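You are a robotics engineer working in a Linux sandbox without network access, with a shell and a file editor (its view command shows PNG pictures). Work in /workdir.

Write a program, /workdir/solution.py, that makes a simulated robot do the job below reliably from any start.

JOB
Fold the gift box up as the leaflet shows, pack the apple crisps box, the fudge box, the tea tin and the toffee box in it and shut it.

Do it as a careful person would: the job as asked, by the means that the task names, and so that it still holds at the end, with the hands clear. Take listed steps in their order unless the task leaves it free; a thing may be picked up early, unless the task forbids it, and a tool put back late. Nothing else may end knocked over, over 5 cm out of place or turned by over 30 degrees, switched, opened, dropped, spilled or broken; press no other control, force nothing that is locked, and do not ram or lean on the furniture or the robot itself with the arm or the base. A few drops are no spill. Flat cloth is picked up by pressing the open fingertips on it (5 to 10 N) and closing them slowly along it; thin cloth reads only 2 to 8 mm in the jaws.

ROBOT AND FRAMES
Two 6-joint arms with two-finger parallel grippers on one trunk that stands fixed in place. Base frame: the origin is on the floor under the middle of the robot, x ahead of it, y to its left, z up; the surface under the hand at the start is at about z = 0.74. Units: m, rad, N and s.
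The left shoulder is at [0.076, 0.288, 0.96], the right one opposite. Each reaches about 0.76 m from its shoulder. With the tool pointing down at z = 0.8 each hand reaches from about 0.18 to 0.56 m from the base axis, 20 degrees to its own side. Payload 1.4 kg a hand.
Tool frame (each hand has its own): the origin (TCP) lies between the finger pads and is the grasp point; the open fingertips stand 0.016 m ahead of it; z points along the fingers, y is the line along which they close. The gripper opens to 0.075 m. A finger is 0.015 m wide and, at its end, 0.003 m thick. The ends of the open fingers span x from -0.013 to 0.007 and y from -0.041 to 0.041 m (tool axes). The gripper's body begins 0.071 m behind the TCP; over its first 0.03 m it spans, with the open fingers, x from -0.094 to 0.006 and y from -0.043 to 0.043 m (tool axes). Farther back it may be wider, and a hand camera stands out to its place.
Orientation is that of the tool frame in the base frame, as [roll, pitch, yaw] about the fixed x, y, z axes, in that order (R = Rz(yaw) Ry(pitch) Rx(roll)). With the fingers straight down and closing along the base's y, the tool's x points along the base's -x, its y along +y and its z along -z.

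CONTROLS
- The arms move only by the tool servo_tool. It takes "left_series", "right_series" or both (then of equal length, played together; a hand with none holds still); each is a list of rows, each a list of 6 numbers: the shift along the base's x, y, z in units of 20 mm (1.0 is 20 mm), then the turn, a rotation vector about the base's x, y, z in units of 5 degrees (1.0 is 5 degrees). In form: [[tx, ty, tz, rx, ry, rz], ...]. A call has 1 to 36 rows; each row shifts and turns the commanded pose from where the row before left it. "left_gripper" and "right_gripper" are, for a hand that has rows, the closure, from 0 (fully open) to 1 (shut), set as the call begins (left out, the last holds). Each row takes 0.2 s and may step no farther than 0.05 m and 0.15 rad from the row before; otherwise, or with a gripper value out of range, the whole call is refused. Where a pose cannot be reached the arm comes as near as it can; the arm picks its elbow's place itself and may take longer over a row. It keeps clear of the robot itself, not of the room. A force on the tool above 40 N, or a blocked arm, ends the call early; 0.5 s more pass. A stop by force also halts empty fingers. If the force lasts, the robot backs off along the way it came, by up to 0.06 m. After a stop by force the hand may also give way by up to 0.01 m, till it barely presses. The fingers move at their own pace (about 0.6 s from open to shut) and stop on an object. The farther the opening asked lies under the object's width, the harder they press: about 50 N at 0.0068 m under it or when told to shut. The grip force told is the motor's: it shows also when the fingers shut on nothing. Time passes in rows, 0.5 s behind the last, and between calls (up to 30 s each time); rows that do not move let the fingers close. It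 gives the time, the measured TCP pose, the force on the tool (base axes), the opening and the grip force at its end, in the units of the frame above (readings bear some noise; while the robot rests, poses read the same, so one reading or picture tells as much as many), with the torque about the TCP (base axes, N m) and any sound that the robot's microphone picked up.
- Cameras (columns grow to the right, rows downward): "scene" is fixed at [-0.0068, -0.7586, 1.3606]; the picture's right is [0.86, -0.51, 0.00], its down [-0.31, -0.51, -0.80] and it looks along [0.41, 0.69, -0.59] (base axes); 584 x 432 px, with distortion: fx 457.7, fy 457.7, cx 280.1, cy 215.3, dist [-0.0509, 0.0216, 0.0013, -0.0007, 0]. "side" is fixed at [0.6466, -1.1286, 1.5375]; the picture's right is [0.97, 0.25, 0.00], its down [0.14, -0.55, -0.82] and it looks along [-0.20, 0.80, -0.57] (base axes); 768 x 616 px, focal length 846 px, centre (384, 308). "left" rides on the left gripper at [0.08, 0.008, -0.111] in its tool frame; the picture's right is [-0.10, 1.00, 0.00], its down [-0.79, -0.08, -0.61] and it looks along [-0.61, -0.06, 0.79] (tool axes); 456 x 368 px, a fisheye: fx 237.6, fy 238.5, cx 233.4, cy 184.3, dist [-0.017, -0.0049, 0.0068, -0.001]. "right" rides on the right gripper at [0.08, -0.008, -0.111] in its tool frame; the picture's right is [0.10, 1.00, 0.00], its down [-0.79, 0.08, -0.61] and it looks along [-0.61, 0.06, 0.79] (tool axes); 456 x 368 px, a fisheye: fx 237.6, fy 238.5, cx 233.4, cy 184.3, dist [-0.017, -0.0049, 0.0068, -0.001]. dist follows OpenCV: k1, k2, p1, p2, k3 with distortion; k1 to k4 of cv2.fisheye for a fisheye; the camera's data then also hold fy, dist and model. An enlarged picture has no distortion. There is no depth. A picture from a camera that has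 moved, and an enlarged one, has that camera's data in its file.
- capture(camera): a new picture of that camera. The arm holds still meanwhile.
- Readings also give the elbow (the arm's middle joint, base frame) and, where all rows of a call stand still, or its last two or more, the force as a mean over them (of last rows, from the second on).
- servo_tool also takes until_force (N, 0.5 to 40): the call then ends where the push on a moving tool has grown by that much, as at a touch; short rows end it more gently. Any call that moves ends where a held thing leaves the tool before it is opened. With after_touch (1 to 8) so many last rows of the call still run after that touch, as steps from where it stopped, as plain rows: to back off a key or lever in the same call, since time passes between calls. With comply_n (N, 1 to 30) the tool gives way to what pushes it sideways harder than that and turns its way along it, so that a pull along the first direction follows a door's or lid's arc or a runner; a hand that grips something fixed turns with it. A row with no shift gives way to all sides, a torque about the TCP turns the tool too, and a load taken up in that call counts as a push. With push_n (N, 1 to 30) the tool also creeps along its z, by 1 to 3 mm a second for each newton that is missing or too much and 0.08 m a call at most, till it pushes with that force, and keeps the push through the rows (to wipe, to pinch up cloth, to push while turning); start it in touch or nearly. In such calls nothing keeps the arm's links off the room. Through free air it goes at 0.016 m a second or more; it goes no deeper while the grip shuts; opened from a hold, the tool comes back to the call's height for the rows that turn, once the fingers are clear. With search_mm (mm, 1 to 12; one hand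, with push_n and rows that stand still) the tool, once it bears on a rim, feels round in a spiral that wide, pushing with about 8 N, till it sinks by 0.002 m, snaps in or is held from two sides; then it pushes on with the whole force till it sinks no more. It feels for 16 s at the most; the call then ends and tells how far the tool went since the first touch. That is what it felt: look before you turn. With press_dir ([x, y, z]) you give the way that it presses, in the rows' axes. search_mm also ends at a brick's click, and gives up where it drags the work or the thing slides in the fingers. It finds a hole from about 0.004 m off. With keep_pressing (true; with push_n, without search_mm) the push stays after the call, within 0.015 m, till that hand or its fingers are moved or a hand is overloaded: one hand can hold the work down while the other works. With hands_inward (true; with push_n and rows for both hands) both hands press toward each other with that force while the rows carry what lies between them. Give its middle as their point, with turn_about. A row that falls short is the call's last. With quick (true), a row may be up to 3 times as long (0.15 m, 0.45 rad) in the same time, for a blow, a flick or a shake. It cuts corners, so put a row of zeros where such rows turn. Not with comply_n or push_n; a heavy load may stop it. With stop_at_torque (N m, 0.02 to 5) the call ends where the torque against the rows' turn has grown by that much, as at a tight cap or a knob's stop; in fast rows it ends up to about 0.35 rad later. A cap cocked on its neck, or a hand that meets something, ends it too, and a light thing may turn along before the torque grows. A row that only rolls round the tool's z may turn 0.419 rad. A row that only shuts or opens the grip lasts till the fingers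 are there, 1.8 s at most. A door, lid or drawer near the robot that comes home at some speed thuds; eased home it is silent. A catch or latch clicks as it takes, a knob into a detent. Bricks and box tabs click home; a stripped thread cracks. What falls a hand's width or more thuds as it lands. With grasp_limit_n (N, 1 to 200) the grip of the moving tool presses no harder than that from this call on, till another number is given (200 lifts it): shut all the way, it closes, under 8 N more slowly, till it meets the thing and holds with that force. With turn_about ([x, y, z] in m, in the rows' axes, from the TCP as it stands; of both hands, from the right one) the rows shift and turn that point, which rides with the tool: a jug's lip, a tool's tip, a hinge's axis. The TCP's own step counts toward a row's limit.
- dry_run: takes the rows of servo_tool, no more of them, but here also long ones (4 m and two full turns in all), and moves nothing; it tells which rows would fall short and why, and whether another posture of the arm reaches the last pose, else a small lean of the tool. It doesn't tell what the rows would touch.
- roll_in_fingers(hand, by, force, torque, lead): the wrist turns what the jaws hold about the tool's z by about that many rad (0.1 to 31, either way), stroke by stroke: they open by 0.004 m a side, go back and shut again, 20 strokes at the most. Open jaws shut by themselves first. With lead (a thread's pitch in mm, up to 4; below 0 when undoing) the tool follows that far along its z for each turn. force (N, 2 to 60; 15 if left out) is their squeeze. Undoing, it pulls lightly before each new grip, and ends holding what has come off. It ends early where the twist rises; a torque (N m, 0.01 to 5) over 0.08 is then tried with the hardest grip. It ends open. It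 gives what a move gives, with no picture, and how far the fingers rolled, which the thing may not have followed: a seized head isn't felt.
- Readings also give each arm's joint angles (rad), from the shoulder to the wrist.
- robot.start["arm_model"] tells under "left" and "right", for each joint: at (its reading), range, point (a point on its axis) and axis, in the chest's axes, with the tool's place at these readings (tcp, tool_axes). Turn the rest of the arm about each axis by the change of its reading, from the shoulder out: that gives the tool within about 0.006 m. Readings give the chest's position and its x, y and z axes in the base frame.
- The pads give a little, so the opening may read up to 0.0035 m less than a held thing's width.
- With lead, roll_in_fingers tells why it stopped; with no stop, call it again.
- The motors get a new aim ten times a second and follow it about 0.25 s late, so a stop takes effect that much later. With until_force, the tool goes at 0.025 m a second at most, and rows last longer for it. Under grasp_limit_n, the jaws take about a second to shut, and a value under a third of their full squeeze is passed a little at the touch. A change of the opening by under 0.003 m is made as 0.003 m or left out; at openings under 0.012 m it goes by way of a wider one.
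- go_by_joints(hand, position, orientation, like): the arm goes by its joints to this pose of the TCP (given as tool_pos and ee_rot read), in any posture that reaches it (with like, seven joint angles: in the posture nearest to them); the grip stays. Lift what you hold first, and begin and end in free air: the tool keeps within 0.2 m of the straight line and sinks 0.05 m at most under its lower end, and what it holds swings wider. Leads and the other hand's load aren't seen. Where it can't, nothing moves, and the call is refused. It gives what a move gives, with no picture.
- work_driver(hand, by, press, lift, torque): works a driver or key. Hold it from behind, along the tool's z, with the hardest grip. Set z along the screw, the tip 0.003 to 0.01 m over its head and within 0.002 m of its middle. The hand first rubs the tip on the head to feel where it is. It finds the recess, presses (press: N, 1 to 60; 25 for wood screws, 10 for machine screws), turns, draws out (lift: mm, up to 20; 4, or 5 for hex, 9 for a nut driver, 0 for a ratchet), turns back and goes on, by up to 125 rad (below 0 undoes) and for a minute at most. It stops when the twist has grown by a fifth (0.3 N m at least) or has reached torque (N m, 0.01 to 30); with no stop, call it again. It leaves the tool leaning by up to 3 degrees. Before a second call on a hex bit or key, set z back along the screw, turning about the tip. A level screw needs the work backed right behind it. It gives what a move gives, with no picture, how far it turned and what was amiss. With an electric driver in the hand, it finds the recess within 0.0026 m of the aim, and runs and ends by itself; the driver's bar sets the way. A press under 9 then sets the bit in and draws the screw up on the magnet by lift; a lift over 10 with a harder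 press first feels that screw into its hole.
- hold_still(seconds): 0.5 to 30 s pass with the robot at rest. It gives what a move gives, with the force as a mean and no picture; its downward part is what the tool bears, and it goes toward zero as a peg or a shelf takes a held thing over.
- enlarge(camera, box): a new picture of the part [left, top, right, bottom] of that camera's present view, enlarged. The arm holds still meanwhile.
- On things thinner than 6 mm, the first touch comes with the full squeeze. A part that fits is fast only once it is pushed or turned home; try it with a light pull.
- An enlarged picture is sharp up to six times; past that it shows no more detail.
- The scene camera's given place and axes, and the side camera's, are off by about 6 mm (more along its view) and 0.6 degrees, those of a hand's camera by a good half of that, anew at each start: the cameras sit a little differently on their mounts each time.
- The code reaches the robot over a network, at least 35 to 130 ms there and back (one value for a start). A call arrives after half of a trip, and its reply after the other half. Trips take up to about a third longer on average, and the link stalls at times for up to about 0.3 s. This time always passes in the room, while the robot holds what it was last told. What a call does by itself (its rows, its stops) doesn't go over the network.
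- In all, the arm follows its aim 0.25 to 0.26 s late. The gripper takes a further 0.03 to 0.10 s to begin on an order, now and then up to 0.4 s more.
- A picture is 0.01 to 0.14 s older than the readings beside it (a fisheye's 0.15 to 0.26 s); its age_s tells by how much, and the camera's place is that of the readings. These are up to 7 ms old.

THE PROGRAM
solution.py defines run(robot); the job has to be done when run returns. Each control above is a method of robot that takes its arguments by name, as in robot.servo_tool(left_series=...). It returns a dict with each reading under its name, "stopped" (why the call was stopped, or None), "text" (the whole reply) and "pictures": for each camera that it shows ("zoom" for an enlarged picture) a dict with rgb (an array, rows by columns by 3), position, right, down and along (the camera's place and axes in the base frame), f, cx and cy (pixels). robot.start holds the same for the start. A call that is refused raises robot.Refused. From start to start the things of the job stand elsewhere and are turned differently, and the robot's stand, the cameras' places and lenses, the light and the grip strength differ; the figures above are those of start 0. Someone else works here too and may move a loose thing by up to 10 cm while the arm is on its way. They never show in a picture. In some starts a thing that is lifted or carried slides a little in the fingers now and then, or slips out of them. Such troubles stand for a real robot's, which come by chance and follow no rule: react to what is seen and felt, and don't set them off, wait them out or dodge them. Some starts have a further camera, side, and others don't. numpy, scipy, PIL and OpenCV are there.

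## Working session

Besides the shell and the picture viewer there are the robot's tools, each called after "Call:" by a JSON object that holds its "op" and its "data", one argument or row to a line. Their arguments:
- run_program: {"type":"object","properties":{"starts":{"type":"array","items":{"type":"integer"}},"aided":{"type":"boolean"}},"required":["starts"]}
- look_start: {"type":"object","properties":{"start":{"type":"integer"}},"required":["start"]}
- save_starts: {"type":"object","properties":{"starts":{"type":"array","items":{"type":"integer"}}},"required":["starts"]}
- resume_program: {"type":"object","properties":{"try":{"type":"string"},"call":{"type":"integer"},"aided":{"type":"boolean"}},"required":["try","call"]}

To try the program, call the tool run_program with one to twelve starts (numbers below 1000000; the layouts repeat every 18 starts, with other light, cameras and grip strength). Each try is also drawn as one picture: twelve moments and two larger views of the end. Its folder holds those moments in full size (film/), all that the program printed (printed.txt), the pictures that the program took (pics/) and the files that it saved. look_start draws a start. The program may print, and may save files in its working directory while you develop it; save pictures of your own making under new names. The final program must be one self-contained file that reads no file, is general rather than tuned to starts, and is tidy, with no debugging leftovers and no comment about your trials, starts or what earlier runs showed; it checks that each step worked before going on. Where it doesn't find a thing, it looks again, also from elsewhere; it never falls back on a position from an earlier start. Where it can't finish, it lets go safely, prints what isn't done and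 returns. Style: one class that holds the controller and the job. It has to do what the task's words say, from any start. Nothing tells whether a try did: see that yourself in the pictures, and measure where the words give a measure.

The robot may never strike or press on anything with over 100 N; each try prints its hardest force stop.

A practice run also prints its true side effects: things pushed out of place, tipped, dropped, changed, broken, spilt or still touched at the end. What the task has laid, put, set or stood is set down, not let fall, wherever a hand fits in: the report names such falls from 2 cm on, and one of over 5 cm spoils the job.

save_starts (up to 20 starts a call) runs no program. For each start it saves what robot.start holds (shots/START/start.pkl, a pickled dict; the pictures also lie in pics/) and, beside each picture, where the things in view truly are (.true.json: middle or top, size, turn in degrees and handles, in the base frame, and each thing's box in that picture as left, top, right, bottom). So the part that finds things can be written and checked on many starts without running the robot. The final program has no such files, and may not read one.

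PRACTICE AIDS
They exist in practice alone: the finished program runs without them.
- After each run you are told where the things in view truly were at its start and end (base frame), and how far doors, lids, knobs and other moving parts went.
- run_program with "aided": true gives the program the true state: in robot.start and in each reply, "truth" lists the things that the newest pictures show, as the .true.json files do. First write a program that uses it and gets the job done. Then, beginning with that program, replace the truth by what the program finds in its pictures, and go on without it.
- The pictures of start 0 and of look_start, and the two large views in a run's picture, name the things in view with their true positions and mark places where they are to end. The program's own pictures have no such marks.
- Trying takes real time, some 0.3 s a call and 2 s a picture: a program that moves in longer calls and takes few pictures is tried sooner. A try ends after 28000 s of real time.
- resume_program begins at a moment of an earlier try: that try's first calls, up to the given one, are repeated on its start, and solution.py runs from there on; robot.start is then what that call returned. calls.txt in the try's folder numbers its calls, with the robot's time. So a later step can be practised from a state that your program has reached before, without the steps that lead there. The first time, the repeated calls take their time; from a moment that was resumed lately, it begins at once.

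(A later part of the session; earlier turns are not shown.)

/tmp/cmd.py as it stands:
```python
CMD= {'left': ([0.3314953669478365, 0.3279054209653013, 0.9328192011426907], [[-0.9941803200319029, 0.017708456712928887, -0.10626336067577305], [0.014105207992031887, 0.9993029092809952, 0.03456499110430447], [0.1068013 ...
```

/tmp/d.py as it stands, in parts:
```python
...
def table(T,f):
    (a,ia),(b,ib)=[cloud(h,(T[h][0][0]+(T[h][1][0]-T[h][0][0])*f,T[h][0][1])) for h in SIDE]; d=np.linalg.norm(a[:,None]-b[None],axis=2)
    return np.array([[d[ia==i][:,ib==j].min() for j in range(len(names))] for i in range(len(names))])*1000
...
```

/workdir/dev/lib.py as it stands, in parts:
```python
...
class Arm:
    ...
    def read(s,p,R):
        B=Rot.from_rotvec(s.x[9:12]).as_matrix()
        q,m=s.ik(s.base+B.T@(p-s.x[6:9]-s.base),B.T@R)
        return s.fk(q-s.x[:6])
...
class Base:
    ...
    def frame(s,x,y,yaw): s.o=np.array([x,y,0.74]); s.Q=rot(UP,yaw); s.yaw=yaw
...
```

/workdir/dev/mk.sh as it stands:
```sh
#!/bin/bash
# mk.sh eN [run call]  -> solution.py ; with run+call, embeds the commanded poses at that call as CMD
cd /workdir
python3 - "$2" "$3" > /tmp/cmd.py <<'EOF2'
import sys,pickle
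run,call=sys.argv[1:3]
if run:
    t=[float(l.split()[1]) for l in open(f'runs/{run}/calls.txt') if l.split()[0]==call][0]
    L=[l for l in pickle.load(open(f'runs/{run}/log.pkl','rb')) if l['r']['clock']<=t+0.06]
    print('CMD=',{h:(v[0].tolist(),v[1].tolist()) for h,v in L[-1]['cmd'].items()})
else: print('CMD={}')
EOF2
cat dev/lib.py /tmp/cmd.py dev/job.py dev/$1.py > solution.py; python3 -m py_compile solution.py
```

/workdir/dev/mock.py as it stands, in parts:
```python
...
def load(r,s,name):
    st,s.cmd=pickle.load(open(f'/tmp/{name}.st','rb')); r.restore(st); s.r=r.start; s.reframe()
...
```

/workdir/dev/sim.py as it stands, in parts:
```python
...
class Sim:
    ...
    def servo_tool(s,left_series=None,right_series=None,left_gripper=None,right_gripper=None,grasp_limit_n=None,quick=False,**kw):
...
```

View /tmp/m.png

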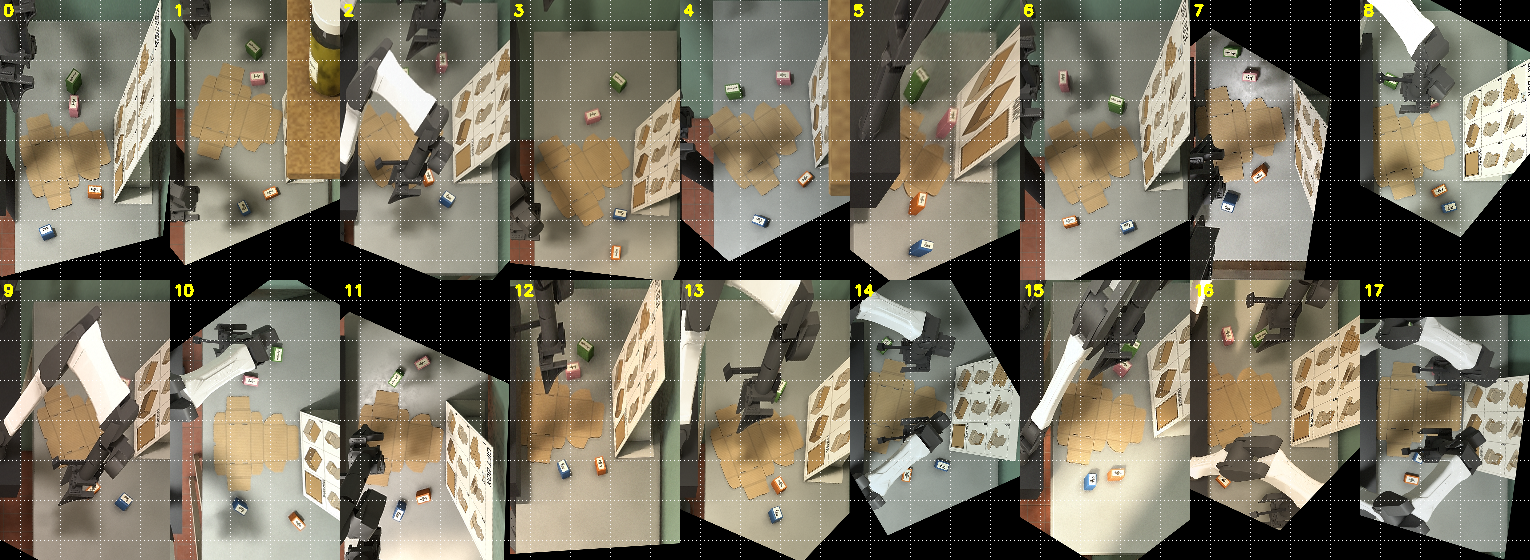

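```bash
cd /workdir
mkdir -p src; cat > src/p0_head.py <<'E'
"""Fold a die-cut gift box, pack four items in it and shut it.

Lengths are in mm, forces in N, moments in N m and angles in degrees (joint angles in rad).
The world frame is the robot's base frame with z = 0 on the table. The box frame has its origin in
the middle of the box's floor, u toward the lid, v to the left and z up. A pose is a pair: the point
between the fingertips and the rotation matrix of the tool.
"""
import cv2
import numpy as np
from scipy.ndimage import map_coordinates
from scipy.optimize import least_squares
from scipy.spatial.transform import Rotation

X, Y, Z = np.eye(3)
SIDE = {'left': 1, 'right': -1}
OTHER = {'left': 'right', 'right': 'left'}

# The robot. Points of the hand are given in the tool's axes, from between the fingertips.
TABLE = np.array([0, 0, 740.0])
TCP_TO_TIP = 16.0
FULL_GAP = 75.0
SHOULDER = {hand: np.array([60, 300.0 * side, 220]) for hand, side in SIDE.items()}
UPPER_ARM, FOREARM, WRIST_LINK = 264.0, 252.3, 74.0
WRIST = np.array([-44.4, 0, -182.0])
PALM_EDGE = np.array([6, 0, -83.0])
HULL = np.array([[x, y * side, z] for side in (-1, 1) for x, y, z in
                 ((102, 26, -116), (102, 26, -156), (-95, 62, -76), (7, 62, -76), (0, 40, 0))])
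JOINT_LOW = np.array([-2.58, -1.535, 0.0, -1.294, -1.535, -2.059])
JOINT_HIGH = np.array([2.58, 2.059, 2.81, 1.776, 1.535, 2.059])
JOINT_STIFFNESS = np.array([80, 80, 80, 10, 10, 10.0])
# Expected size of an arm's errors: joint zeros, base shift and turn, camera shift and turn.
ARM_ERRORS = np.array([0.02, 0.02, 0.02, 0.05, 0.05, 0.05, 12, 12, 6, 0.01, 0.01, 0.01,
                       2.5, 2.5, 2.5, 0.007, 0.007, 0.007])
SCENE_ERRORS = np.array([6, 6, 6, 0.008, 0.008, 0.008])

# The blank's left half: name -> (parent, point of the crease, axis that folds it up, outline).
CARD = 3.0
PANELS = {
    'floor': (None, None, None, [(-61.5, 0), (-61.5, 103), (61.5, 103), (61.5, 0)]),
    'front': ('floor', (-61.5, 0), Y, [(-113.5, 0), (-116.5, 7), (-123.5, 10), (-123.5, 100), (-61.5, 100),
                                       (-61.5, 0)]),
    'back': ('floor', (61.5, 0), -Y, [(61.5, 0), (61.5, 100), (124.7, 100), (124.7, 0)]),
    'lid': ('back', (124.7, 0), -Y, [(124.7, 0), (124.7, 92.5), (244.1, 92.5), (244.1, 0)]),
    'flap': ('lid', (244.1, 0), -Y, [(244.1, 0), (244.1, 87), (280, 87), (294, 81), (300, 67), (300, 0)]),
    'wing': ('lid', (0, 92.5), X, [(127, 92.5), (130, 104), (138, 118), (155, 133), (178, 146), (218, 146),
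                                   (235.5, 92.5)]),
    'front ear': ('front', (0, 100), X, [(-121.5, 100), (-120, 133), (-105.5, 156.5), (-68, 156.5), (-65, 153),
                                         (-65, 100)]),
    'back ear': ('back', (0, 100), X, [(121.5, 100), (120, 133), (105.5, 156.5), (68, 156.5), (65, 153),
                                       (65, 100)]),
    'outer': ('floor', (0, 103), X, [(-62.5, 103), (-62.5, 166.3), (62.5, 166.3), (62.5, 103)]),
    'ridge': ('outer', (0, 166.3), X, [(-58, 166.3), (-58, 173.1), (58, 173.1), (58, 166.3)]),
    'inner': ('ridge', (0, 173.1), X, [(-58, 173.1), (-55.7, 233.5), (-44, 233.5), (-42, 237), (-22, 237),
                                       (-20, 233.5), (20, 233.5), (22, 237), (42, 237), (44, 233.5),
                                       (55.7, 233.5), (58, 173.1)]),
}
ACROSS = ('floor', 'front', 'back', 'lid', 'flap')
FRONT_CREASE = np.array([-61.5, 0, 1.5])
BACK_CREASE = np.array([61.5, 0, 1.5])
LID_CREASE = np.array([61.5, 0, 64.7])
SIDE_CREASE = np.array([103, 1.5])
EAR_CREASE, EAR_LENGTH, WALL_HEIGHT, LID_LENGTH = 100.0, 57.0, 63.3, 119.4

# In packing order: name -> (length, width and height; range of hue in degrees).
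ITEMS = {
    'apple crisps box': ((70, 44, 30), (70, 150)),
    'fudge box': ((68, 42, 26), (315, 370)),
    'tea tin': ((62, 44, 32), (190, 250)),
    'toffee box': ((66, 40, 24), (14, 40)),
}


def sin(angle):
    return np.sin(np.radians(angle))


def cos(angle):
    return np.cos(np.radians(angle))


def arc(angle):
    """The unit vector of a plane at this angle."""
    return np.array([cos(angle), sin(angle)])


def unit(vector):
    return np.asarray(vector, float) / np.linalg.norm(vector)


def spin(vector):
    """The matrix of a rotation vector in rad."""
    x, y, z = vector
    size = np.sqrt(x * x + y * y + z * z) + 1e-12
    cross = np.array([[0, -z, y], [z, 0, -x], [-y, x, 0]]) / size
    return np.eye(3) + np.sin(size) * cross + (1 - np.cos(size)) * cross @ cross


def turn(axis, angle):
    return spin(np.radians(angle) * np.asarray(axis, float))


def between(first, second):
    """The rotation vector that leads from one orientation to another."""
    return Rotation.from_matrix(second @ first.T).as_rotvec()


def tilt(body=0, back=0, left=0):
    """Fingers down, the gripper's body toward that bearing, the top leant toward +u and then toward +v."""
    return turn(X, -left) @ turn(Y, back) @ turn(Z, body) @ np.diag([-1.0, 1, -1])


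def fingertip(orientation, toward, gap):
    """The tip of the finger that lies toward a direction, as a point of the hand."""
    return Y * np.sign(orientation[:, 1] @ toward) * gap / 2


def shifted(pose, shift):
    return pose[0] + shift, pose[1]


def backed(pose, distance):
    """The pose drawn back along the fingers."""
    return pose[0] - pose[1][:, 2] * distance, pose[1]


E
cat > src/p1_arm.py <<'E'
class GiftBoxJob:
    """The controller of the two arms and the job that it does."""

    def __init__(self, robot):
        self.robot = robot
        self.reply = robot.start
        self.errors = {hand: np.zeros(18) for hand in SIDE}
        self.scene_error = np.zeros(6)
        self.command = {hand: self.reading(hand) for hand in SIDE}
        self.adrift = set(SIDE)
        self.heard = ''
        self.box = np.zeros(3)
        self.first_place = np.zeros(3)
        self.folds = {}
        self.items = {}
        self.ears = {}
        self.done = []

    # ---------------------------------------------------------------- kinematics

    @staticmethod
    def links(hand, joints):
        """The joints' places and axes, and the pose of the tool."""
        heading = spin(Z * joints[0])
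        shoulder = SHOULDER[hand] + heading[:, 0] * 20
        elbow = shoulder + heading @ spin(Y * joints[1])[:, 2] * UPPER_ARM
        pitch = elbow + heading @ spin(Y * joints[1:3].sum())[:, 2] * FOREARM
        pitched = heading @ spin(Y * joints[1:4].sum())
        wrist = pitch + pitched[:, 2] * WRIST_LINK
        tool = pitched @ spin(X * joints[4]) @ spin(Z * joints[5])
        places = np.array([SHOULDER[hand], shoulder, elbow, pitch, wrist, wrist])
        axes = np.array([Z, heading[:, 1], heading[:, 1], heading[:, 1], pitched[:, 0], tool[:, 2]])
        return places, axes, (wrist - tool @ WRIST, tool)

    @staticmethod
    def solve(hand, pose):
        """The joint angles of a pose, and by how much the arm could stretch farther."""
        wrist = pose[0] + pose[1] @ WRIST - SHOULDER[hand]
        heading = np.arctan2(wrist[1], wrist[0])
        tool = spin(-Z * heading) @ pose[1]
        yaw = -np.arcsin(np.clip(tool[1, 2], -1, 1))
        pitch = np.arctan2(tool[0, 2], tool[2, 2]) % (2 * np.pi)
        rest = (spin(Y * pitch) @ spin(X * yaw)).T @ tool
        out = np.hypot(*wrist[:2]) - 20 - WRIST_LINK * np.sin(pitch)
        up = wrist[2] - WRIST_LINK * np.cos(pitch)
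        bend = (out ** 2 + up ** 2 - UPPER_ARM ** 2 - FOREARM ** 2) / (2 * UPPER_ARM * FOREARM)
        elbow = np.arccos(np.clip(bend, -1, 1))
        shoulder = np.arctan2(out, up) - np.arctan2(FOREARM * np.sin(elbow), UPPER_ARM + FOREARM * np.cos(elbow))
        joints = [heading, shoulder, elbow, pitch - shoulder - elbow, yaw, np.arctan2(rest[1, 0], rest[0, 0])]
        return np.array(joints), UPPER_ARM + FOREARM - np.hypot(out, up)

    def truly(self, hand, reading, errors=None):
        """Where the tool is when the motors read this pose."""
        errors = self.errors[hand] if errors is None else errors
        tip, tool = self.links(hand, self.solve(hand, reading)[0] + errors[:6])[2]
        base = spin(errors[9:12])
        return SHOULDER[hand] + base @ (tip - SHOULDER[hand]) + errors[6:9], base @ tool

    def motors(self, hand, pose):
        """What the motors read when the tool truly has this pose, and the stretch that is left."""
        errors = self.errors[hand]
        base = spin(errors[9:12]).T
        tip = SHOULDER[hand] + base @ (pose[0] - errors[6:9] - SHOULDER[hand])
        joints, stretch = self.solve(hand, (tip, base @ pose[1]))
        return joints - errors[:6], stretch

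    def room(self, hand, pose):
        """Margins to the joints' ends, the full stretch and the robot's stand; below zero is too near."""
        joints, stretch = self.motors(hand, pose)
        tip, tool = self.links(hand, joints)[2]
        hull = tip + HULL @ tool.T
        plate = np.maximum(hull[:, 0] - 195, hull[:, 2] - 120)
        column = np.linalg.norm((hull - SHOULDER[hand])[:, :2], axis=1) - 85
        ends = np.r_[joints - JOINT_LOW, JOINT_HIGH - joints] - 0.04
        return np.r_[ends, (stretch - 5) / 150, plate / 150, column / 150]

    def reachable(self, hand, pose):
        """The pose, leant about the fingertips by as little as the arm needs."""
        tip, tool = pose
        for _ in range(30):
            margins = self.room(hand, (tip, tool))
            short = margins < 0
            if not short.any():
                break
            slopes = np.array([(self.room(hand, (tip, spin(axis * 0.01) @ tool)) - margins)[short] / 0.01
                               for axis in (X, Y, Z)]).T
            lean = np.linalg.solve(slopes.T @ slopes + 0.02 * np.eye(3), slopes.T @ (0.004 - margins[short]))
            tool = spin(lean * min(1, 0.05 / (np.linalg.norm(lean) + 1e-9))) @ tool
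        return tip, tool

    # ---------------------------------------------------------------- poses in the box's frame

    def axes(self):
        return turn(Z, self.box[2])

    def world(self, point):
        return np.r_[self.box[:2], 0] + self.axes() @ np.asarray(point, float)

    def local(self, point):
        return self.axes().T @ (point - np.r_[self.box[:2], 0])

    def at(self, point, orientation, part=(0, 0, 0)):
        """The pose that puts a part of the hand on a point of the box's frame."""
        tool = self.axes() @ orientation
        return self.world(point) - tool @ np.asarray(part, float), tool

    def hinged(self, pose, point, axis, angle):
        """The pose swung about a line of the box's frame."""
        centre, swing = self.world(point), turn(self.axes() @ axis, angle)
        return centre + swing @ (pose[0] - centre), swing @ pose[1]

    def loaded(self, hand, pose, force, moment=(0, 0, 0), part=(0, 0, 0)):
        """The command at which the soft arm, held at the pose, exerts this force and moment."""
        pose = self.reachable(hand, pose)
        joints = self.solve(hand, pose)[0]
        places, axes, _ = self.links(hand, joints)
        levers = (pose[0] + pose[1] @ np.asarray(part, float) - places) / 1000
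        torques = np.cross(axes, levers) @ self.axes() @ force + axes @ self.axes() @ moment
        return self.links(hand, joints + torques / JOINT_STIFFNESS)[2]

    def press(self, hand, point, orientation, force, part=(0, 0, 0), moment=(0, 0, 0)):
        return self.loaded(hand, self.at(point, orientation, part), force, moment, part)

    # ---------------------------------------------------------------- readings and moves

    def reading(self, hand):
        tool = Rotation.from_euler('xyz', self.reply[hand + '_ee_rot']).as_matrix()
        return np.array(self.reply[hand + '_tool_pos']) * 1000 - TABLE + tool[:, 2] * TCP_TO_TIP, tool

    def pose(self, hand):
        return self.truly(hand, self.reading(hand))

    def aim(self, hand):
        return self.truly(hand, self.command[hand])

    def tip(self, hand, part=(0, 0, 0)):
        """Where a part of the hand is, in the box's frame."""
        tip, tool = self.pose(hand)
        return self.local(tip + tool @ np.asarray(part, float))

    def gap(self, hand):
        return self.reply[hand + '_opening'] * 1000

    def rows(self, ways, step):
        """The hands' ways, kept abreast, as poses of the motors that lie one row apart."""
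        last = {hand: self.aim(hand) for hand in ways}
        rows = {hand: [] for hand in ways}
        for index in range(max(map(len, ways.values()))):
            goal = {hand: way[min(index, len(way) - 1)] for hand, way in ways.items()}
            goal = {hand: self.reachable(hand, pose) for hand, pose in goal.items()}
            swing = {hand: between(last[hand][1], goal[hand][1]) for hand in ways}
            count = max(max(np.linalg.norm(goal[hand][0] - last[hand][0]) / step,
                            np.linalg.norm(swing[hand]) / 0.12, 1) for hand in ways)
            for share in np.linspace(0, 1, int(np.ceil(count)) + 1)[1:]:
                for hand, (tip, tool) in last.items():
                    pose = tip + (goal[hand][0] - tip) * share, spin(swing[hand] * share) @ tool
                    rows[hand].append(self.links(hand, self.motors(hand, pose)[0])[2])
            last = goal
        return rows

    def series(self, hand, poses):
        """Poses of the motors as rows of servo_tool."""
        chain = [backed(pose, TCP_TO_TIP) for pose in [self.command[hand]] + poses]
        return [np.r_[(b[0] - a[0]) / 20, np.degrees(between(a[1], b[1])) / 5].tolist()
                for a, b in zip(chain, chain[1:])]

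    def play(self, ways, gaps=None, step=15, squeeze=None):
        """Move the hands together through their poses. Returns whether they went all the way."""
        rows = self.rows(ways, step)
        options = {hand + '_gripper': float(1 - gap / FULL_GAP) for hand, gap in (gaps or {}).items()}
        if squeeze:
            options['grasp_limit_n'] = squeeze
        self.heard = ''
        while any(rows.values()):
            before = dict(self.command)
            now = {hand: poses[:36] for hand, poses in rows.items()}
            options.update({hand + '_series': self.series(hand, poses) for hand, poses in now.items()})
            self.reply, options = self.robot.servo_tool(**options), {}
            self.heard += self.reply['text']
            self.adrift |= {hand for hand in rows if hand + ' hand out of reach' in self.reply['text']}
            stop = self.reply['stopped']
            if not stop:
                self.command.update({hand: poses[-1] for hand, poses in now.items()})
                rows = {hand: poses[36:] for hand, poses in rows.items()}
                continue
            # A stop makes both commands the measured poses, so a hand that held still must press anew.
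            self.command = {hand: self.reading(hand) for hand in SIDE}
            self.adrift.clear()
            rest = {hand: [self.truly(hand, before[hand])] for hand in SIDE if hand not in rows}
            if 'left the tool' not in stop:
                if rest:
                    self.play(rest)
                return False
            row = int(stop.split('row ')[1].split()[0])
            for hand, poses in rows.items():
                rest[hand] = [self.truly(hand, pose) for pose in poses[min(row, len(poses)) - 1:]]
            rows = self.rows(rest, step)
        return True

    def move(self, hand, way, gap=None, **options):
        return self.play({hand: way}, None if gap is None else {hand: gap}, **options)

    def grip(self, hand, gap, rows=3, **options):
        self.move(hand, [self.aim(hand)] * rows, gap, **options)
        return self.gap(hand)

    def sweep(self, hand, start, goal):
        """A straight way for the fingertips along which the tool turns as the joints do."""
        start, goal = self.reachable(hand, start), self.reachable(hand, goal)
        first, last = self.solve(hand, start)[0], self.solve(hand, goal)[0]
        count = int(max(np.linalg.norm(goal[0] - start[0]) / 34, np.abs(last - first).max() / 0.115)) + 2
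        return [(start[0] + (goal[0] - start[0]) * share, self.links(hand, first + (last - first) * share)[2][1])
                for share in np.linspace(0, 1, count)[1:-1]] + [goal]

    def travel(self, hand, *poses, gap=None):
        """Go through free air, with a short rest at each pose so that no corner is cut."""
        way, last = [], self.aim(hand)
        for pose in poses:
            way += self.sweep(hand, last, pose) + [pose]
            last = pose
        self.require(self.move(hand, way, gap, step=35), 'the %s hand met something on its way' % hand)
        if hand in self.adrift:
            self.realign(hand)

    def realign(self, hand):
        """Make the robot's commanded pose the one that is kept here again."""
        tcp, tool = backed(self.command[hand], TCP_TO_TIP)
        try:
            self.reply = self.robot.go_by_joints(hand=hand, position=((tcp + TABLE) / 1000).tolist(),
                                                 orientation=Rotation.from_matrix(tool).as_euler('xyz').tolist())
        except self.robot.Refused:
            raise RuntimeError('the %s arm cannot get to where it has to work' % hand) from None
        self.adrift.discard(hand)

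    def settle(self, hand, pose, gap=None):
        """Come to a pose in free air, and make up for what friction leaves of the way."""
        self.move(hand, [pose, pose], gap)
        miss = pose[0] - self.pose(hand)[0]
        if 1.5 < np.linalg.norm(miss) < 10:
            self.move(hand, [shifted(pose, miss)])

    @staticmethod
    def require(condition, trouble):
        if not condition:
            raise RuntimeError(trouble)

E
python3 - <<'E'
import pickle,numpy as np
for k in range(0,18,3):
    S=pickle.load(open(f'/workdir/shots/{k}/start.pkl','rb')); m=S['arm_model']['left']
    j=m['joints'] if 'joints' in m else m
    print(k,S['chest position'],np.round(j[0]['point'],3),np.round(j[1]['point'],3),S['left_tool_pos'],S['right_tool_pos'],S['right_ee_rot'])
E
```

```text
Traceback (most recent call last):
  File "<stdin>", line 5, in <module>
KeyError: 0
```

```bash
cd /workdir; python3 - <<'E'
import pickle,numpy as np
exec(open('src/p0_head.py').read()+open('src/p1_arm.py').read())
class R: pass
for k in range(0,18,2):
    S=pickle.load(open(f'/workdir/shots/{k}/start.pkl','rb')); r=R(); r.start=S; J=GiftBoxJob(r)
    q=J.solve('left',J.reading('left'))[0]; print(k,S['chest position'],np.round(np.abs(q)-np.abs(np.delete(S['left_joint angles'],2)),3),np.round(J.reading('left')[0]),np.round(J.reading('right')[0]),np.round(S['right_ee_rot'],1))
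E
```

```text
0 [-0.0001, -0.0, 0.9599] [ 0.000e+00  2.000e-03 -2.430e-01  2.420e-01 -1.568e+00  1.000e-03] [322.  78. 200.] [ 325. -224.  251.] [3.1 0.  3.1]
2 [-0.0001, 0.0001, 0.9598] [ 1.000e-03  0.000e+00 -2.420e-01  2.390e-01 -1.571e+00 -1.000e-03] [353. 178. 196.] [ 264. -457.  234.] [-3.1  0.  -3.1]
4 [0.0, 0.0001, 0.9601] [-0.000e+00  1.000e-03 -2.410e-01  2.390e-01 -1.571e+00 -1.000e-03] [272. 448. 245.] [ 337. -206.  234.] [ 3.1 -0.  -3.1]
6 [0.0003, -0.0002, 0.9598] [ 0.000e+00  1.000e-03 -2.400e-01  2.380e-01 -1.571e+00  1.000e-03] [269.  50. 196.] [ 325. -224.  240.] [ 3.1 -0.   3.1]
8 [-0.0001, 0.0, 0.9603] [-0.000e+00  1.000e-03 -2.400e-01  2.390e-01 -1.571e+00  0.000e+00] [268.  56. 222.] [ 241. -485.  264.] [-3.1 -0.   3.1]
10 [-0.0, 0.0, 0.96] [-2.000e-03  2.000e-03 -2.410e-01  2.400e-01 -1.571e+00  1.000e-03] [289. 424. 194.] [ 281. -574.  197.] [-3.1 -0.  -3.1]
12 [0.0, 0.0001, 0.9599] [-0.    -0.    -0.241  0.239 -1.557  0.   ] [313. 113. 231.] [ 311. -117.  195.] [-3.1 -0.   3.1]
14 [0.0, -0.0, 0.96] [-1.000e-03  0.000e+00 -2.390e-01  2.380e-01 -1.561e+00  0.000e+00] [319. 231. 195.] [325. -74. 195.] [-3.1 -0.   3.1]
16 [-0.0001, -0.0001, 0.96] [ 0.     0.002 -0.241  0.24  -1.564 -0.   ] [343. 196. 195.] [ 359. -477.  192.] [-3.1  0.   3.1]
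```

View /workdir/start0/pics/000_left.png

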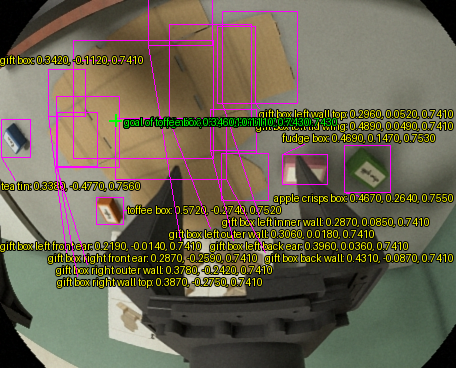

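```bash
cd /workdir && cat src/p0_head.py
```

```text
"""Fold a die-cut gift box, pack four items in it and shut it.

Lengths are in mm, forces in N, moments in N m and angles in degrees (joint angles in rad).
The world frame is the robot's base frame with z = 0 on the table. The box frame has its origin in
the middle of the box's floor, u toward the lid, v to the left and z up. A pose is a pair: the point
between the fingertips and the rotation matrix of the tool.
"""
import cv2
import numpy as np
from scipy.ndimage import map_coordinates
from scipy.optimize import least_squares
from scipy.spatial.transform import Rotation

X, Y, Z = np.eye(3)
SIDE = {'left': 1, 'right': -1}
OTHER = {'left': 'right', 'right': 'left'}

# The robot. Points of the hand are given in the tool's axes, from between the fingertips.
TABLE = np.array([0, 0, 740.0])
TCP_TO_TIP = 16.0
FULL_GAP = 75.0
SHOULDER = {hand: np.array([60, 300.0 * side, 220]) for hand, side in SIDE.items()}
UPPER_ARM, FOREARM, WRIST_LINK = 264.0, 252.3, 74.0
WRIST = np.array([-44.4, 0, -182.0])
PALM_EDGE = np.array([6, 0, -83.0])
HULL = np.array([[x, y * side, z] for side in (-1, 1) for x, y, z in
                 ((102, 26, -116), (102, 26, -156), (-95, 62, -76), (7, 62, -76), (0, 40, 0))])
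JOINT_LOW = np.array([-2.58, -1.535, 0.0, -1.294, -1.535, -2.059])
JOINT_HIGH = np.array([2.58, 2.059, 2.81, 1.776, 1.535, 2.059])
JOINT_STIFFNESS = np.array([80, 80, 80, 10, 10, 10.0])
# Expected size of an arm's errors: joint zeros, base shift and turn, camera shift and turn.
ARM_ERRORS = np.array([0.02, 0.02, 0.02, 0.05, 0.05, 0.05, 12, 12, 6, 0.01, 0.01, 0.01,
                       2.5, 2.5, 2.5, 0.007, 0.007, 0.007])
SCENE_ERRORS = np.array([6, 6, 6, 0.008, 0.008, 0.008])

# The blank's left half: name -> (parent, point of the crease, axis that folds it up, outline).
CARD = 3.0
PANELS = {
    'floor': (None, None, None, [(-61.5, 0), (-61.5, 103), (61.5, 103), (61.5, 0)]),
    'front': ('floor', (-61.5, 0), Y, [(-113.5, 0), (-116.5, 7), (-123.5, 10), (-123.5, 100), (-61.5, 100),
                                       (-61.5, 0)]),
    'back': ('floor', (61.5, 0), -Y, [(61.5, 0), (61.5, 100), (124.7, 100), (124.7, 0)]),
    'lid': ('back', (124.7, 0), -Y, [(124.7, 0), (124.7, 92.5), (244.1, 92.5), (244.1, 0)]),
    'flap': ('lid', (244.1, 0), -Y, [(244.1, 0), (244.1, 87), (280, 87), (294, 81), (300, 67), (300, 0)]),
    'wing': ('lid', (0, 92.5), X, [(127, 92.5), (130, 104), (138, 118), (155, 133), (178, 146), (218, 146),
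                                   (235.5, 92.5)]),
    'front ear': ('front', (0, 100), X, [(-121.5, 100), (-120, 133), (-105.5, 156.5), (-68, 156.5), (-65, 153),
                                         (-65, 100)]),
    'back ear': ('back', (0, 100), X, [(121.5, 100), (120, 133), (105.5, 156.5), (68, 156.5), (65, 153),
                                       (65, 100)]),
    'outer': ('floor', (0, 103), X, [(-62.5, 103), (-62.5, 166.3), (62.5, 166.3), (62.5, 103)]),
    'ridge': ('outer', (0, 166.3), X, [(-58, 166.3), (-58, 173.1), (58, 173.1), (58, 166.3)]),
    'inner': ('ridge', (0, 173.1), X, [(-58, 173.1), (-55.7, 233.5), (-44, 233.5), (-42, 237), (-22, 237),
                                       (-20, 233.5), (20, 233.5), (22, 237), (42, 237), (44, 233.5),
                                       (55.7, 233.5), (58, 173.1)]),
}
ACROSS = ('floor', 'front', 'back', 'lid', 'flap')
FRONT_CREASE = np.array([-61.5, 0, 1.5])
BACK_CREASE = np.array([61.5, 0, 1.5])
LID_CREASE = np.array([61.5, 0, 64.7])
SIDE_CREASE = np.array([103, 1.5])
EAR_CREASE, EAR_LENGTH, WALL_HEIGHT, LID_LENGTH = 100.0, 57.0, 63.3, 119.4

# In packing order: name -> (length, width and height; range of hue in degrees).
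ITEMS = {
    'apple crisps box': ((70, 44, 30), (70, 150)),
    'fudge box': ((68, 42, 26), (315, 370)),
    'tea tin': ((62, 44, 32), (190, 250)),
    'toffee box': ((66, 40, 24), (14, 40)),
}


def sin(angle):
    return np.sin(np.radians(angle))


def cos(angle):
    return np.cos(np.radians(angle))


def arc(angle):
    """The unit vector of a plane at this angle."""
    return np.array([cos(angle), sin(angle)])


def unit(vector):
    return np.asarray(vector, float) / np.linalg.norm(vector)


def spin(vector):
    """The matrix of a rotation vector in rad."""
    x, y, z = vector
    size = np.sqrt(x * x + y * y + z * z) + 1e-12
    cross = np.array([[0, -z, y], [z, 0, -x], [-y, x, 0]]) / size
    return np.eye(3) + np.sin(size) * cross + (1 - np.cos(size)) * cross @ cross


def turn(axis, angle):
    return spin(np.radians(angle) * np.asarray(axis, float))


def between(first, second):
    """The rotation vector that leads from one orientation to another."""
    return Rotation.from_matrix(second @ first.T).as_rotvec()


def tilt(body=0, back=0, left=0):
    """Fingers down, the gripper's body toward that bearing, the top leant toward +u and then toward +v."""
    return turn(X, -left) @ turn(Y, back) @ turn(Z, body) @ np.diag([-1.0, 1, -1])


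def fingertip(orientation, toward, gap):
    """The tip of the finger that lies toward a direction, as a point of the hand."""
    return Y * np.sign(orientation[:, 1] @ toward) * gap / 2


def shifted(pose, shift):
    return pose[0] + shift, pose[1]


def backed(pose, distance):
    """The pose drawn back along the fingers."""
    return pose[0] - pose[1][:, 2] * distance, pose[1]
```

```bash
cd /workdir && cat src/p1_arm.py
```

```text
class GiftBoxJob:
    """The controller of the two arms and the job that it does."""

    def __init__(self, robot):
        self.robot = robot
        self.reply = robot.start
        self.errors = {hand: np.zeros(18) for hand in SIDE}
        self.scene_error = np.zeros(6)
        self.command = {hand: self.reading(hand) for hand in SIDE}
        self.adrift = set(SIDE)
        self.heard = ''
        self.box = np.zeros(3)
        self.first_place = np.zeros(3)
        self.folds = {}
        self.items = {}
        self.ears = {}
        self.done = []

    # ---------------------------------------------------------------- kinematics

    @staticmethod
    def links(hand, joints):
        """The joints' places and axes, and the pose of the tool."""
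        heading = spin(Z * joints[0])
        shoulder = SHOULDER[hand] + heading[:, 0] * 20
        elbow = shoulder + heading @ spin(Y * joints[1])[:, 2] * UPPER_ARM
        pitch = elbow + heading @ spin(Y * joints[1:3].sum())[:, 2] * FOREARM
        pitched = heading @ spin(Y * joints[1:4].sum())
        wrist = pitch + pitched[:, 2] * WRIST_LINK
        tool = pitched @ spin(X * joints[4]) @ spin(Z * joints[5])
        places = np.array([SHOULDER[hand], shoulder, elbow, pitch, wrist, wrist])
        axes = np.array([Z, heading[:, 1], heading[:, 1], heading[:, 1], pitched[:, 0], tool[:, 2]])
        return places, axes, (wrist - tool @ WRIST, tool)

    @staticmethod
    def solve(hand, pose):
        """The joint angles of a pose, and by how much the arm could stretch farther."""
        wrist = pose[0] + pose[1] @ WRIST - SHOULDER[hand]
        heading = np.arctan2(wrist[1], wrist[0])
        tool = spin(-Z * heading) @ pose[1]
        yaw = -np.arcsin(np.clip(tool[1, 2], -1, 1))
        pitch = np.arctan2(tool[0, 2], tool[2, 2]) % (2 * np.pi)
        rest = (spin(Y * pitch) @ spin(X * yaw)).T @ tool
        out = np.hypot(*wrist[:2]) - 20 - WRIST_LINK * np.sin(pitch)
        up = wrist[2] - WRIST_LINK * np.cos(pitch)
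        bend = (out ** 2 + up ** 2 - UPPER_ARM ** 2 - FOREARM ** 2) / (2 * UPPER_ARM * FOREARM)
        elbow = np.arccos(np.clip(bend, -1, 1))
        shoulder = np.arctan2(out, up) - np.arctan2(FOREARM * np.sin(elbow), UPPER_ARM + FOREARM * np.cos(elbow))
        joints = [heading, shoulder, elbow, pitch - shoulder - elbow, yaw, np.arctan2(rest[1, 0], rest[0, 0])]
        return np.array(joints), UPPER_ARM + FOREARM - np.hypot(out, up)

    def truly(self, hand, reading, errors=None):
        """Where the tool is when the motors read this pose."""
        errors = self.errors[hand] if errors is None else errors
        tip, tool = self.links(hand, self.solve(hand, reading)[0] + errors[:6])[2]
        base = spin(errors[9:12])
        return SHOULDER[hand] + base @ (tip - SHOULDER[hand]) + errors[6:9], base @ tool

    def motors(self, hand, pose):
        """What the motors read when the tool truly has this pose, and the stretch that is left."""
        errors = self.errors[hand]
        base = spin(errors[9:12]).T
        tip = SHOULDER[hand] + base @ (pose[0] - errors[6:9] - SHOULDER[hand])
        joints, stretch = self.solve(hand, (tip, base @ pose[1]))
        return joints - errors[:6], stretch

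    def room(self, hand, pose):
        """Margins to the joints' ends, the full stretch and the robot's stand; below zero is too near."""
        joints, stretch = self.motors(hand, pose)
        tip, tool = self.links(hand, joints)[2]
        hull = tip + HULL @ tool.T
        plate = np.maximum(hull[:, 0] - 195, hull[:, 2] - 120)
        column = np.linalg.norm((hull - SHOULDER[hand])[:, :2], axis=1) - 85
        ends = np.r_[joints - JOINT_LOW, JOINT_HIGH - joints] - 0.04
        return np.r_[ends, (stretch - 5) / 150, plate / 150, column / 150]

    def reachable(self, hand, pose):
        """The pose, leant about the fingertips by as little as the arm needs."""
        tip, tool = pose
        for _ in range(30):
            margins = self.room(hand, (tip, tool))
            short = margins < 0
            if not short.any():
                break
            slopes = np.array([(self.room(hand, (tip, spin(axis * 0.01) @ tool)) - margins)[short] / 0.01
                               for axis in (X, Y, Z)]).T
            lean = np.linalg.solve(slopes.T @ slopes + 0.02 * np.eye(3), slopes.T @ (0.004 - margins[short]))
            tool = spin(lean * min(1, 0.05 / (np.linalg.norm(lean) + 1e-9))) @ tool
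        return tip, tool

    # ---------------------------------------------------------------- poses in the box's frame

    def axes(self):
        return turn(Z, self.box[2])

    def world(self, point):
        return np.r_[self.box[:2], 0] + self.axes() @ np.asarray(point, float)

    def local(self, point):
        return self.axes().T @ (point - np.r_[self.box[:2], 0])

    def at(self, point, orientation, part=(0, 0, 0)):
        """The pose that puts a part of the hand on a point of the box's frame."""
        tool = self.axes() @ orientation
        return self.world(point) - tool @ np.asarray(part, float), tool

    def hinged(self, pose, point, axis, angle):
        """The pose swung about a line of the box's frame."""
        centre, swing = self.world(point), turn(self.axes() @ axis, angle)
        return centre + swing @ (pose[0] - centre), swing @ pose[1]

    def loaded(self, hand, pose, force, moment=(0, 0, 0), part=(0, 0, 0)):
        """The command at which the soft arm, held at the pose, exerts this force and moment."""
        pose = self.reachable(hand, pose)
        joints = self.solve(hand, pose)[0]
        places, axes, _ = self.links(hand, joints)
        levers = (pose[0] + pose[1] @ np.asarray(part, float) - places) / 1000
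        torques = np.cross(axes, levers) @ self.axes() @ force + axes @ self.axes() @ moment
        return self.links(hand, joints + torques / JOINT_STIFFNESS)[2]

    def press(self, hand, point, orientation, force, part=(0, 0, 0), moment=(0, 0, 0)):
        return self.loaded(hand, self.at(point, orientation, part), force, moment, part)

    # ---------------------------------------------------------------- readings and moves

    def reading(self, hand):
        tool = Rotation.from_euler('xyz', self.reply[hand + '_ee_rot']).as_matrix()
        return np.array(self.reply[hand + '_tool_pos']) * 1000 - TABLE + tool[:, 2] * TCP_TO_TIP, tool

    def pose(self, hand):
        return self.truly(hand, self.reading(hand))

    def aim(self, hand):
        return self.truly(hand, self.command[hand])

    def tip(self, hand, part=(0, 0, 0)):
        """Where a part of the hand is, in the box's frame."""
        tip, tool = self.pose(hand)
        return self.local(tip + tool @ np.asarray(part, float))

    def gap(self, hand):
        return self.reply[hand + '_opening'] * 1000

    def rows(self, ways, step):
        """The hands' ways, kept abreast, as poses of the motors that lie one row apart."""
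        last = {hand: self.aim(hand) for hand in ways}
        rows = {hand: [] for hand in ways}
        for index in range(max(map(len, ways.values()))):
            goal = {hand: way[min(index, len(way) - 1)] for hand, way in ways.items()}
            goal = {hand: self.reachable(hand, pose) for hand, pose in goal.items()}
            swing = {hand: between(last[hand][1], goal[hand][1]) for hand in ways}
            count = max(max(np.linalg.norm(goal[hand][0] - last[hand][0]) / step,
                            np.linalg.norm(swing[hand]) / 0.12, 1) for hand in ways)
            for share in np.linspace(0, 1, int(np.ceil(count)) + 1)[1:]:
                for hand, (tip, tool) in last.items():
                    pose = tip + (goal[hand][0] - tip) * share, spin(swing[hand] * share) @ tool
                    rows[hand].append(self.links(hand, self.motors(hand, pose)[0])[2])
            last = goal
        return rows

    def series(self, hand, poses):
        """Poses of the motors as rows of servo_tool."""
        chain = [backed(pose, TCP_TO_TIP) for pose in [self.command[hand]] + poses]
        return [np.r_[(b[0] - a[0]) / 20, np.degrees(between(a[1], b[1])) / 5].tolist()
                for a, b in zip(chain, chain[1:])]

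    def play(self, ways, gaps=None, step=15, squeeze=None):
        """Move the hands together through their poses. Returns whether they went all the way."""
        rows = self.rows(ways, step)
        options = {hand + '_gripper': float(1 - gap / FULL_GAP) for hand, gap in (gaps or {}).items()}
        if squeeze:
            options['grasp_limit_n'] = squeeze
        self.heard = ''
        while any(rows.values()):
            before = dict(self.command)
            now = {hand: poses[:36] for hand, poses in rows.items()}
            options.update({hand + '_series': self.series(hand, poses) for hand, poses in now.items()})
            self.reply, options = self.robot.servo_tool(**options), {}
            self.heard += self.reply['text']
            self.adrift |= {hand for hand in rows if hand + ' hand out of reach' in self.reply['text']}
            stop = self.reply['stopped']
            if not stop:
                self.command.update({hand: poses[-1] for hand, poses in now.items()})
                rows = {hand: poses[36:] for hand, poses in rows.items()}
                continue
            # A stop makes both commands the measured poses, so a hand that held still must press anew.
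            self.command = {hand: self.reading(hand) for hand in SIDE}
            self.adrift.clear()
            rest = {hand: [self.truly(hand, before[hand])] for hand in SIDE if hand not in rows}
            if 'left the tool' not in stop:
                if rest:
                    self.play(rest)
                return False
            row = int(stop.split('row ')[1].split()[0])
            for hand, poses in rows.items():
                rest[hand] = [self.truly(hand, pose) for pose in poses[min(row, len(poses)) - 1:]]
            rows = self.rows(rest, step)
        return True

    def move(self, hand, way, gap=None, **options):
        return self.play({hand: way}, None if gap is None else {hand: gap}, **options)

    def grip(self, hand, gap, rows=3, **options):
        self.move(hand, [self.aim(hand)] * rows, gap, **options)
        return self.gap(hand)

    def sweep(self, hand, start, goal):
        """A straight way for the fingertips along which the tool turns as the joints do."""
        start, goal = self.reachable(hand, start), self.reachable(hand, goal)
        first, last = self.solve(hand, start)[0], self.solve(hand, goal)[0]
        count = int(max(np.linalg.norm(goal[0] - start[0]) / 34, np.abs(last - first).max() / 0.115)) + 2
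        return [(start[0] + (goal[0] - start[0]) * share, self.links(hand, first + (last - first) * share)[2][1])
                for share in np.linspace(0, 1, count)[1:-1]] + [goal]

    def travel(self, hand, *poses, gap=None):
        """Go through free air, with a short rest at each pose so that no corner is cut."""
        way, last = [], self.aim(hand)
        for pose in poses:
            way += self.sweep(hand, last, pose) + [pose]
            last = pose
        self.require(self.move(hand, way, gap, step=35), 'the %s hand met something on its way' % hand)
        if hand in self.adrift:
            self.realign(hand)

    def realign(self, hand):
        """Make the robot's commanded pose the one that is kept here again."""
        tcp, tool = backed(self.command[hand], TCP_TO_TIP)
        try:
            self.reply = self.robot.go_by_joints(hand=hand, position=((tcp + TABLE) / 1000).tolist(),
                                                 orientation=Rotation.from_matrix(tool).as_euler('xyz').tolist())
        except self.robot.Refused:
            raise RuntimeError('the %s arm cannot get to where it has to work' % hand) from None
        self.adrift.discard(hand)

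    def settle(self, hand, pose, gap=None):
        """Come to a pose in free air, and make up for what friction leaves of the way."""
        self.move(hand, [pose, pose], gap)
        miss = pose[0] - self.pose(hand)[0]
        if 1.5 < np.linalg.norm(miss) < 10:
            self.move(hand, [shifted(pose, miss)])

    @staticmethod
    def require(condition, trouble):
        if not condition:
            raise RuntimeError(trouble)
```

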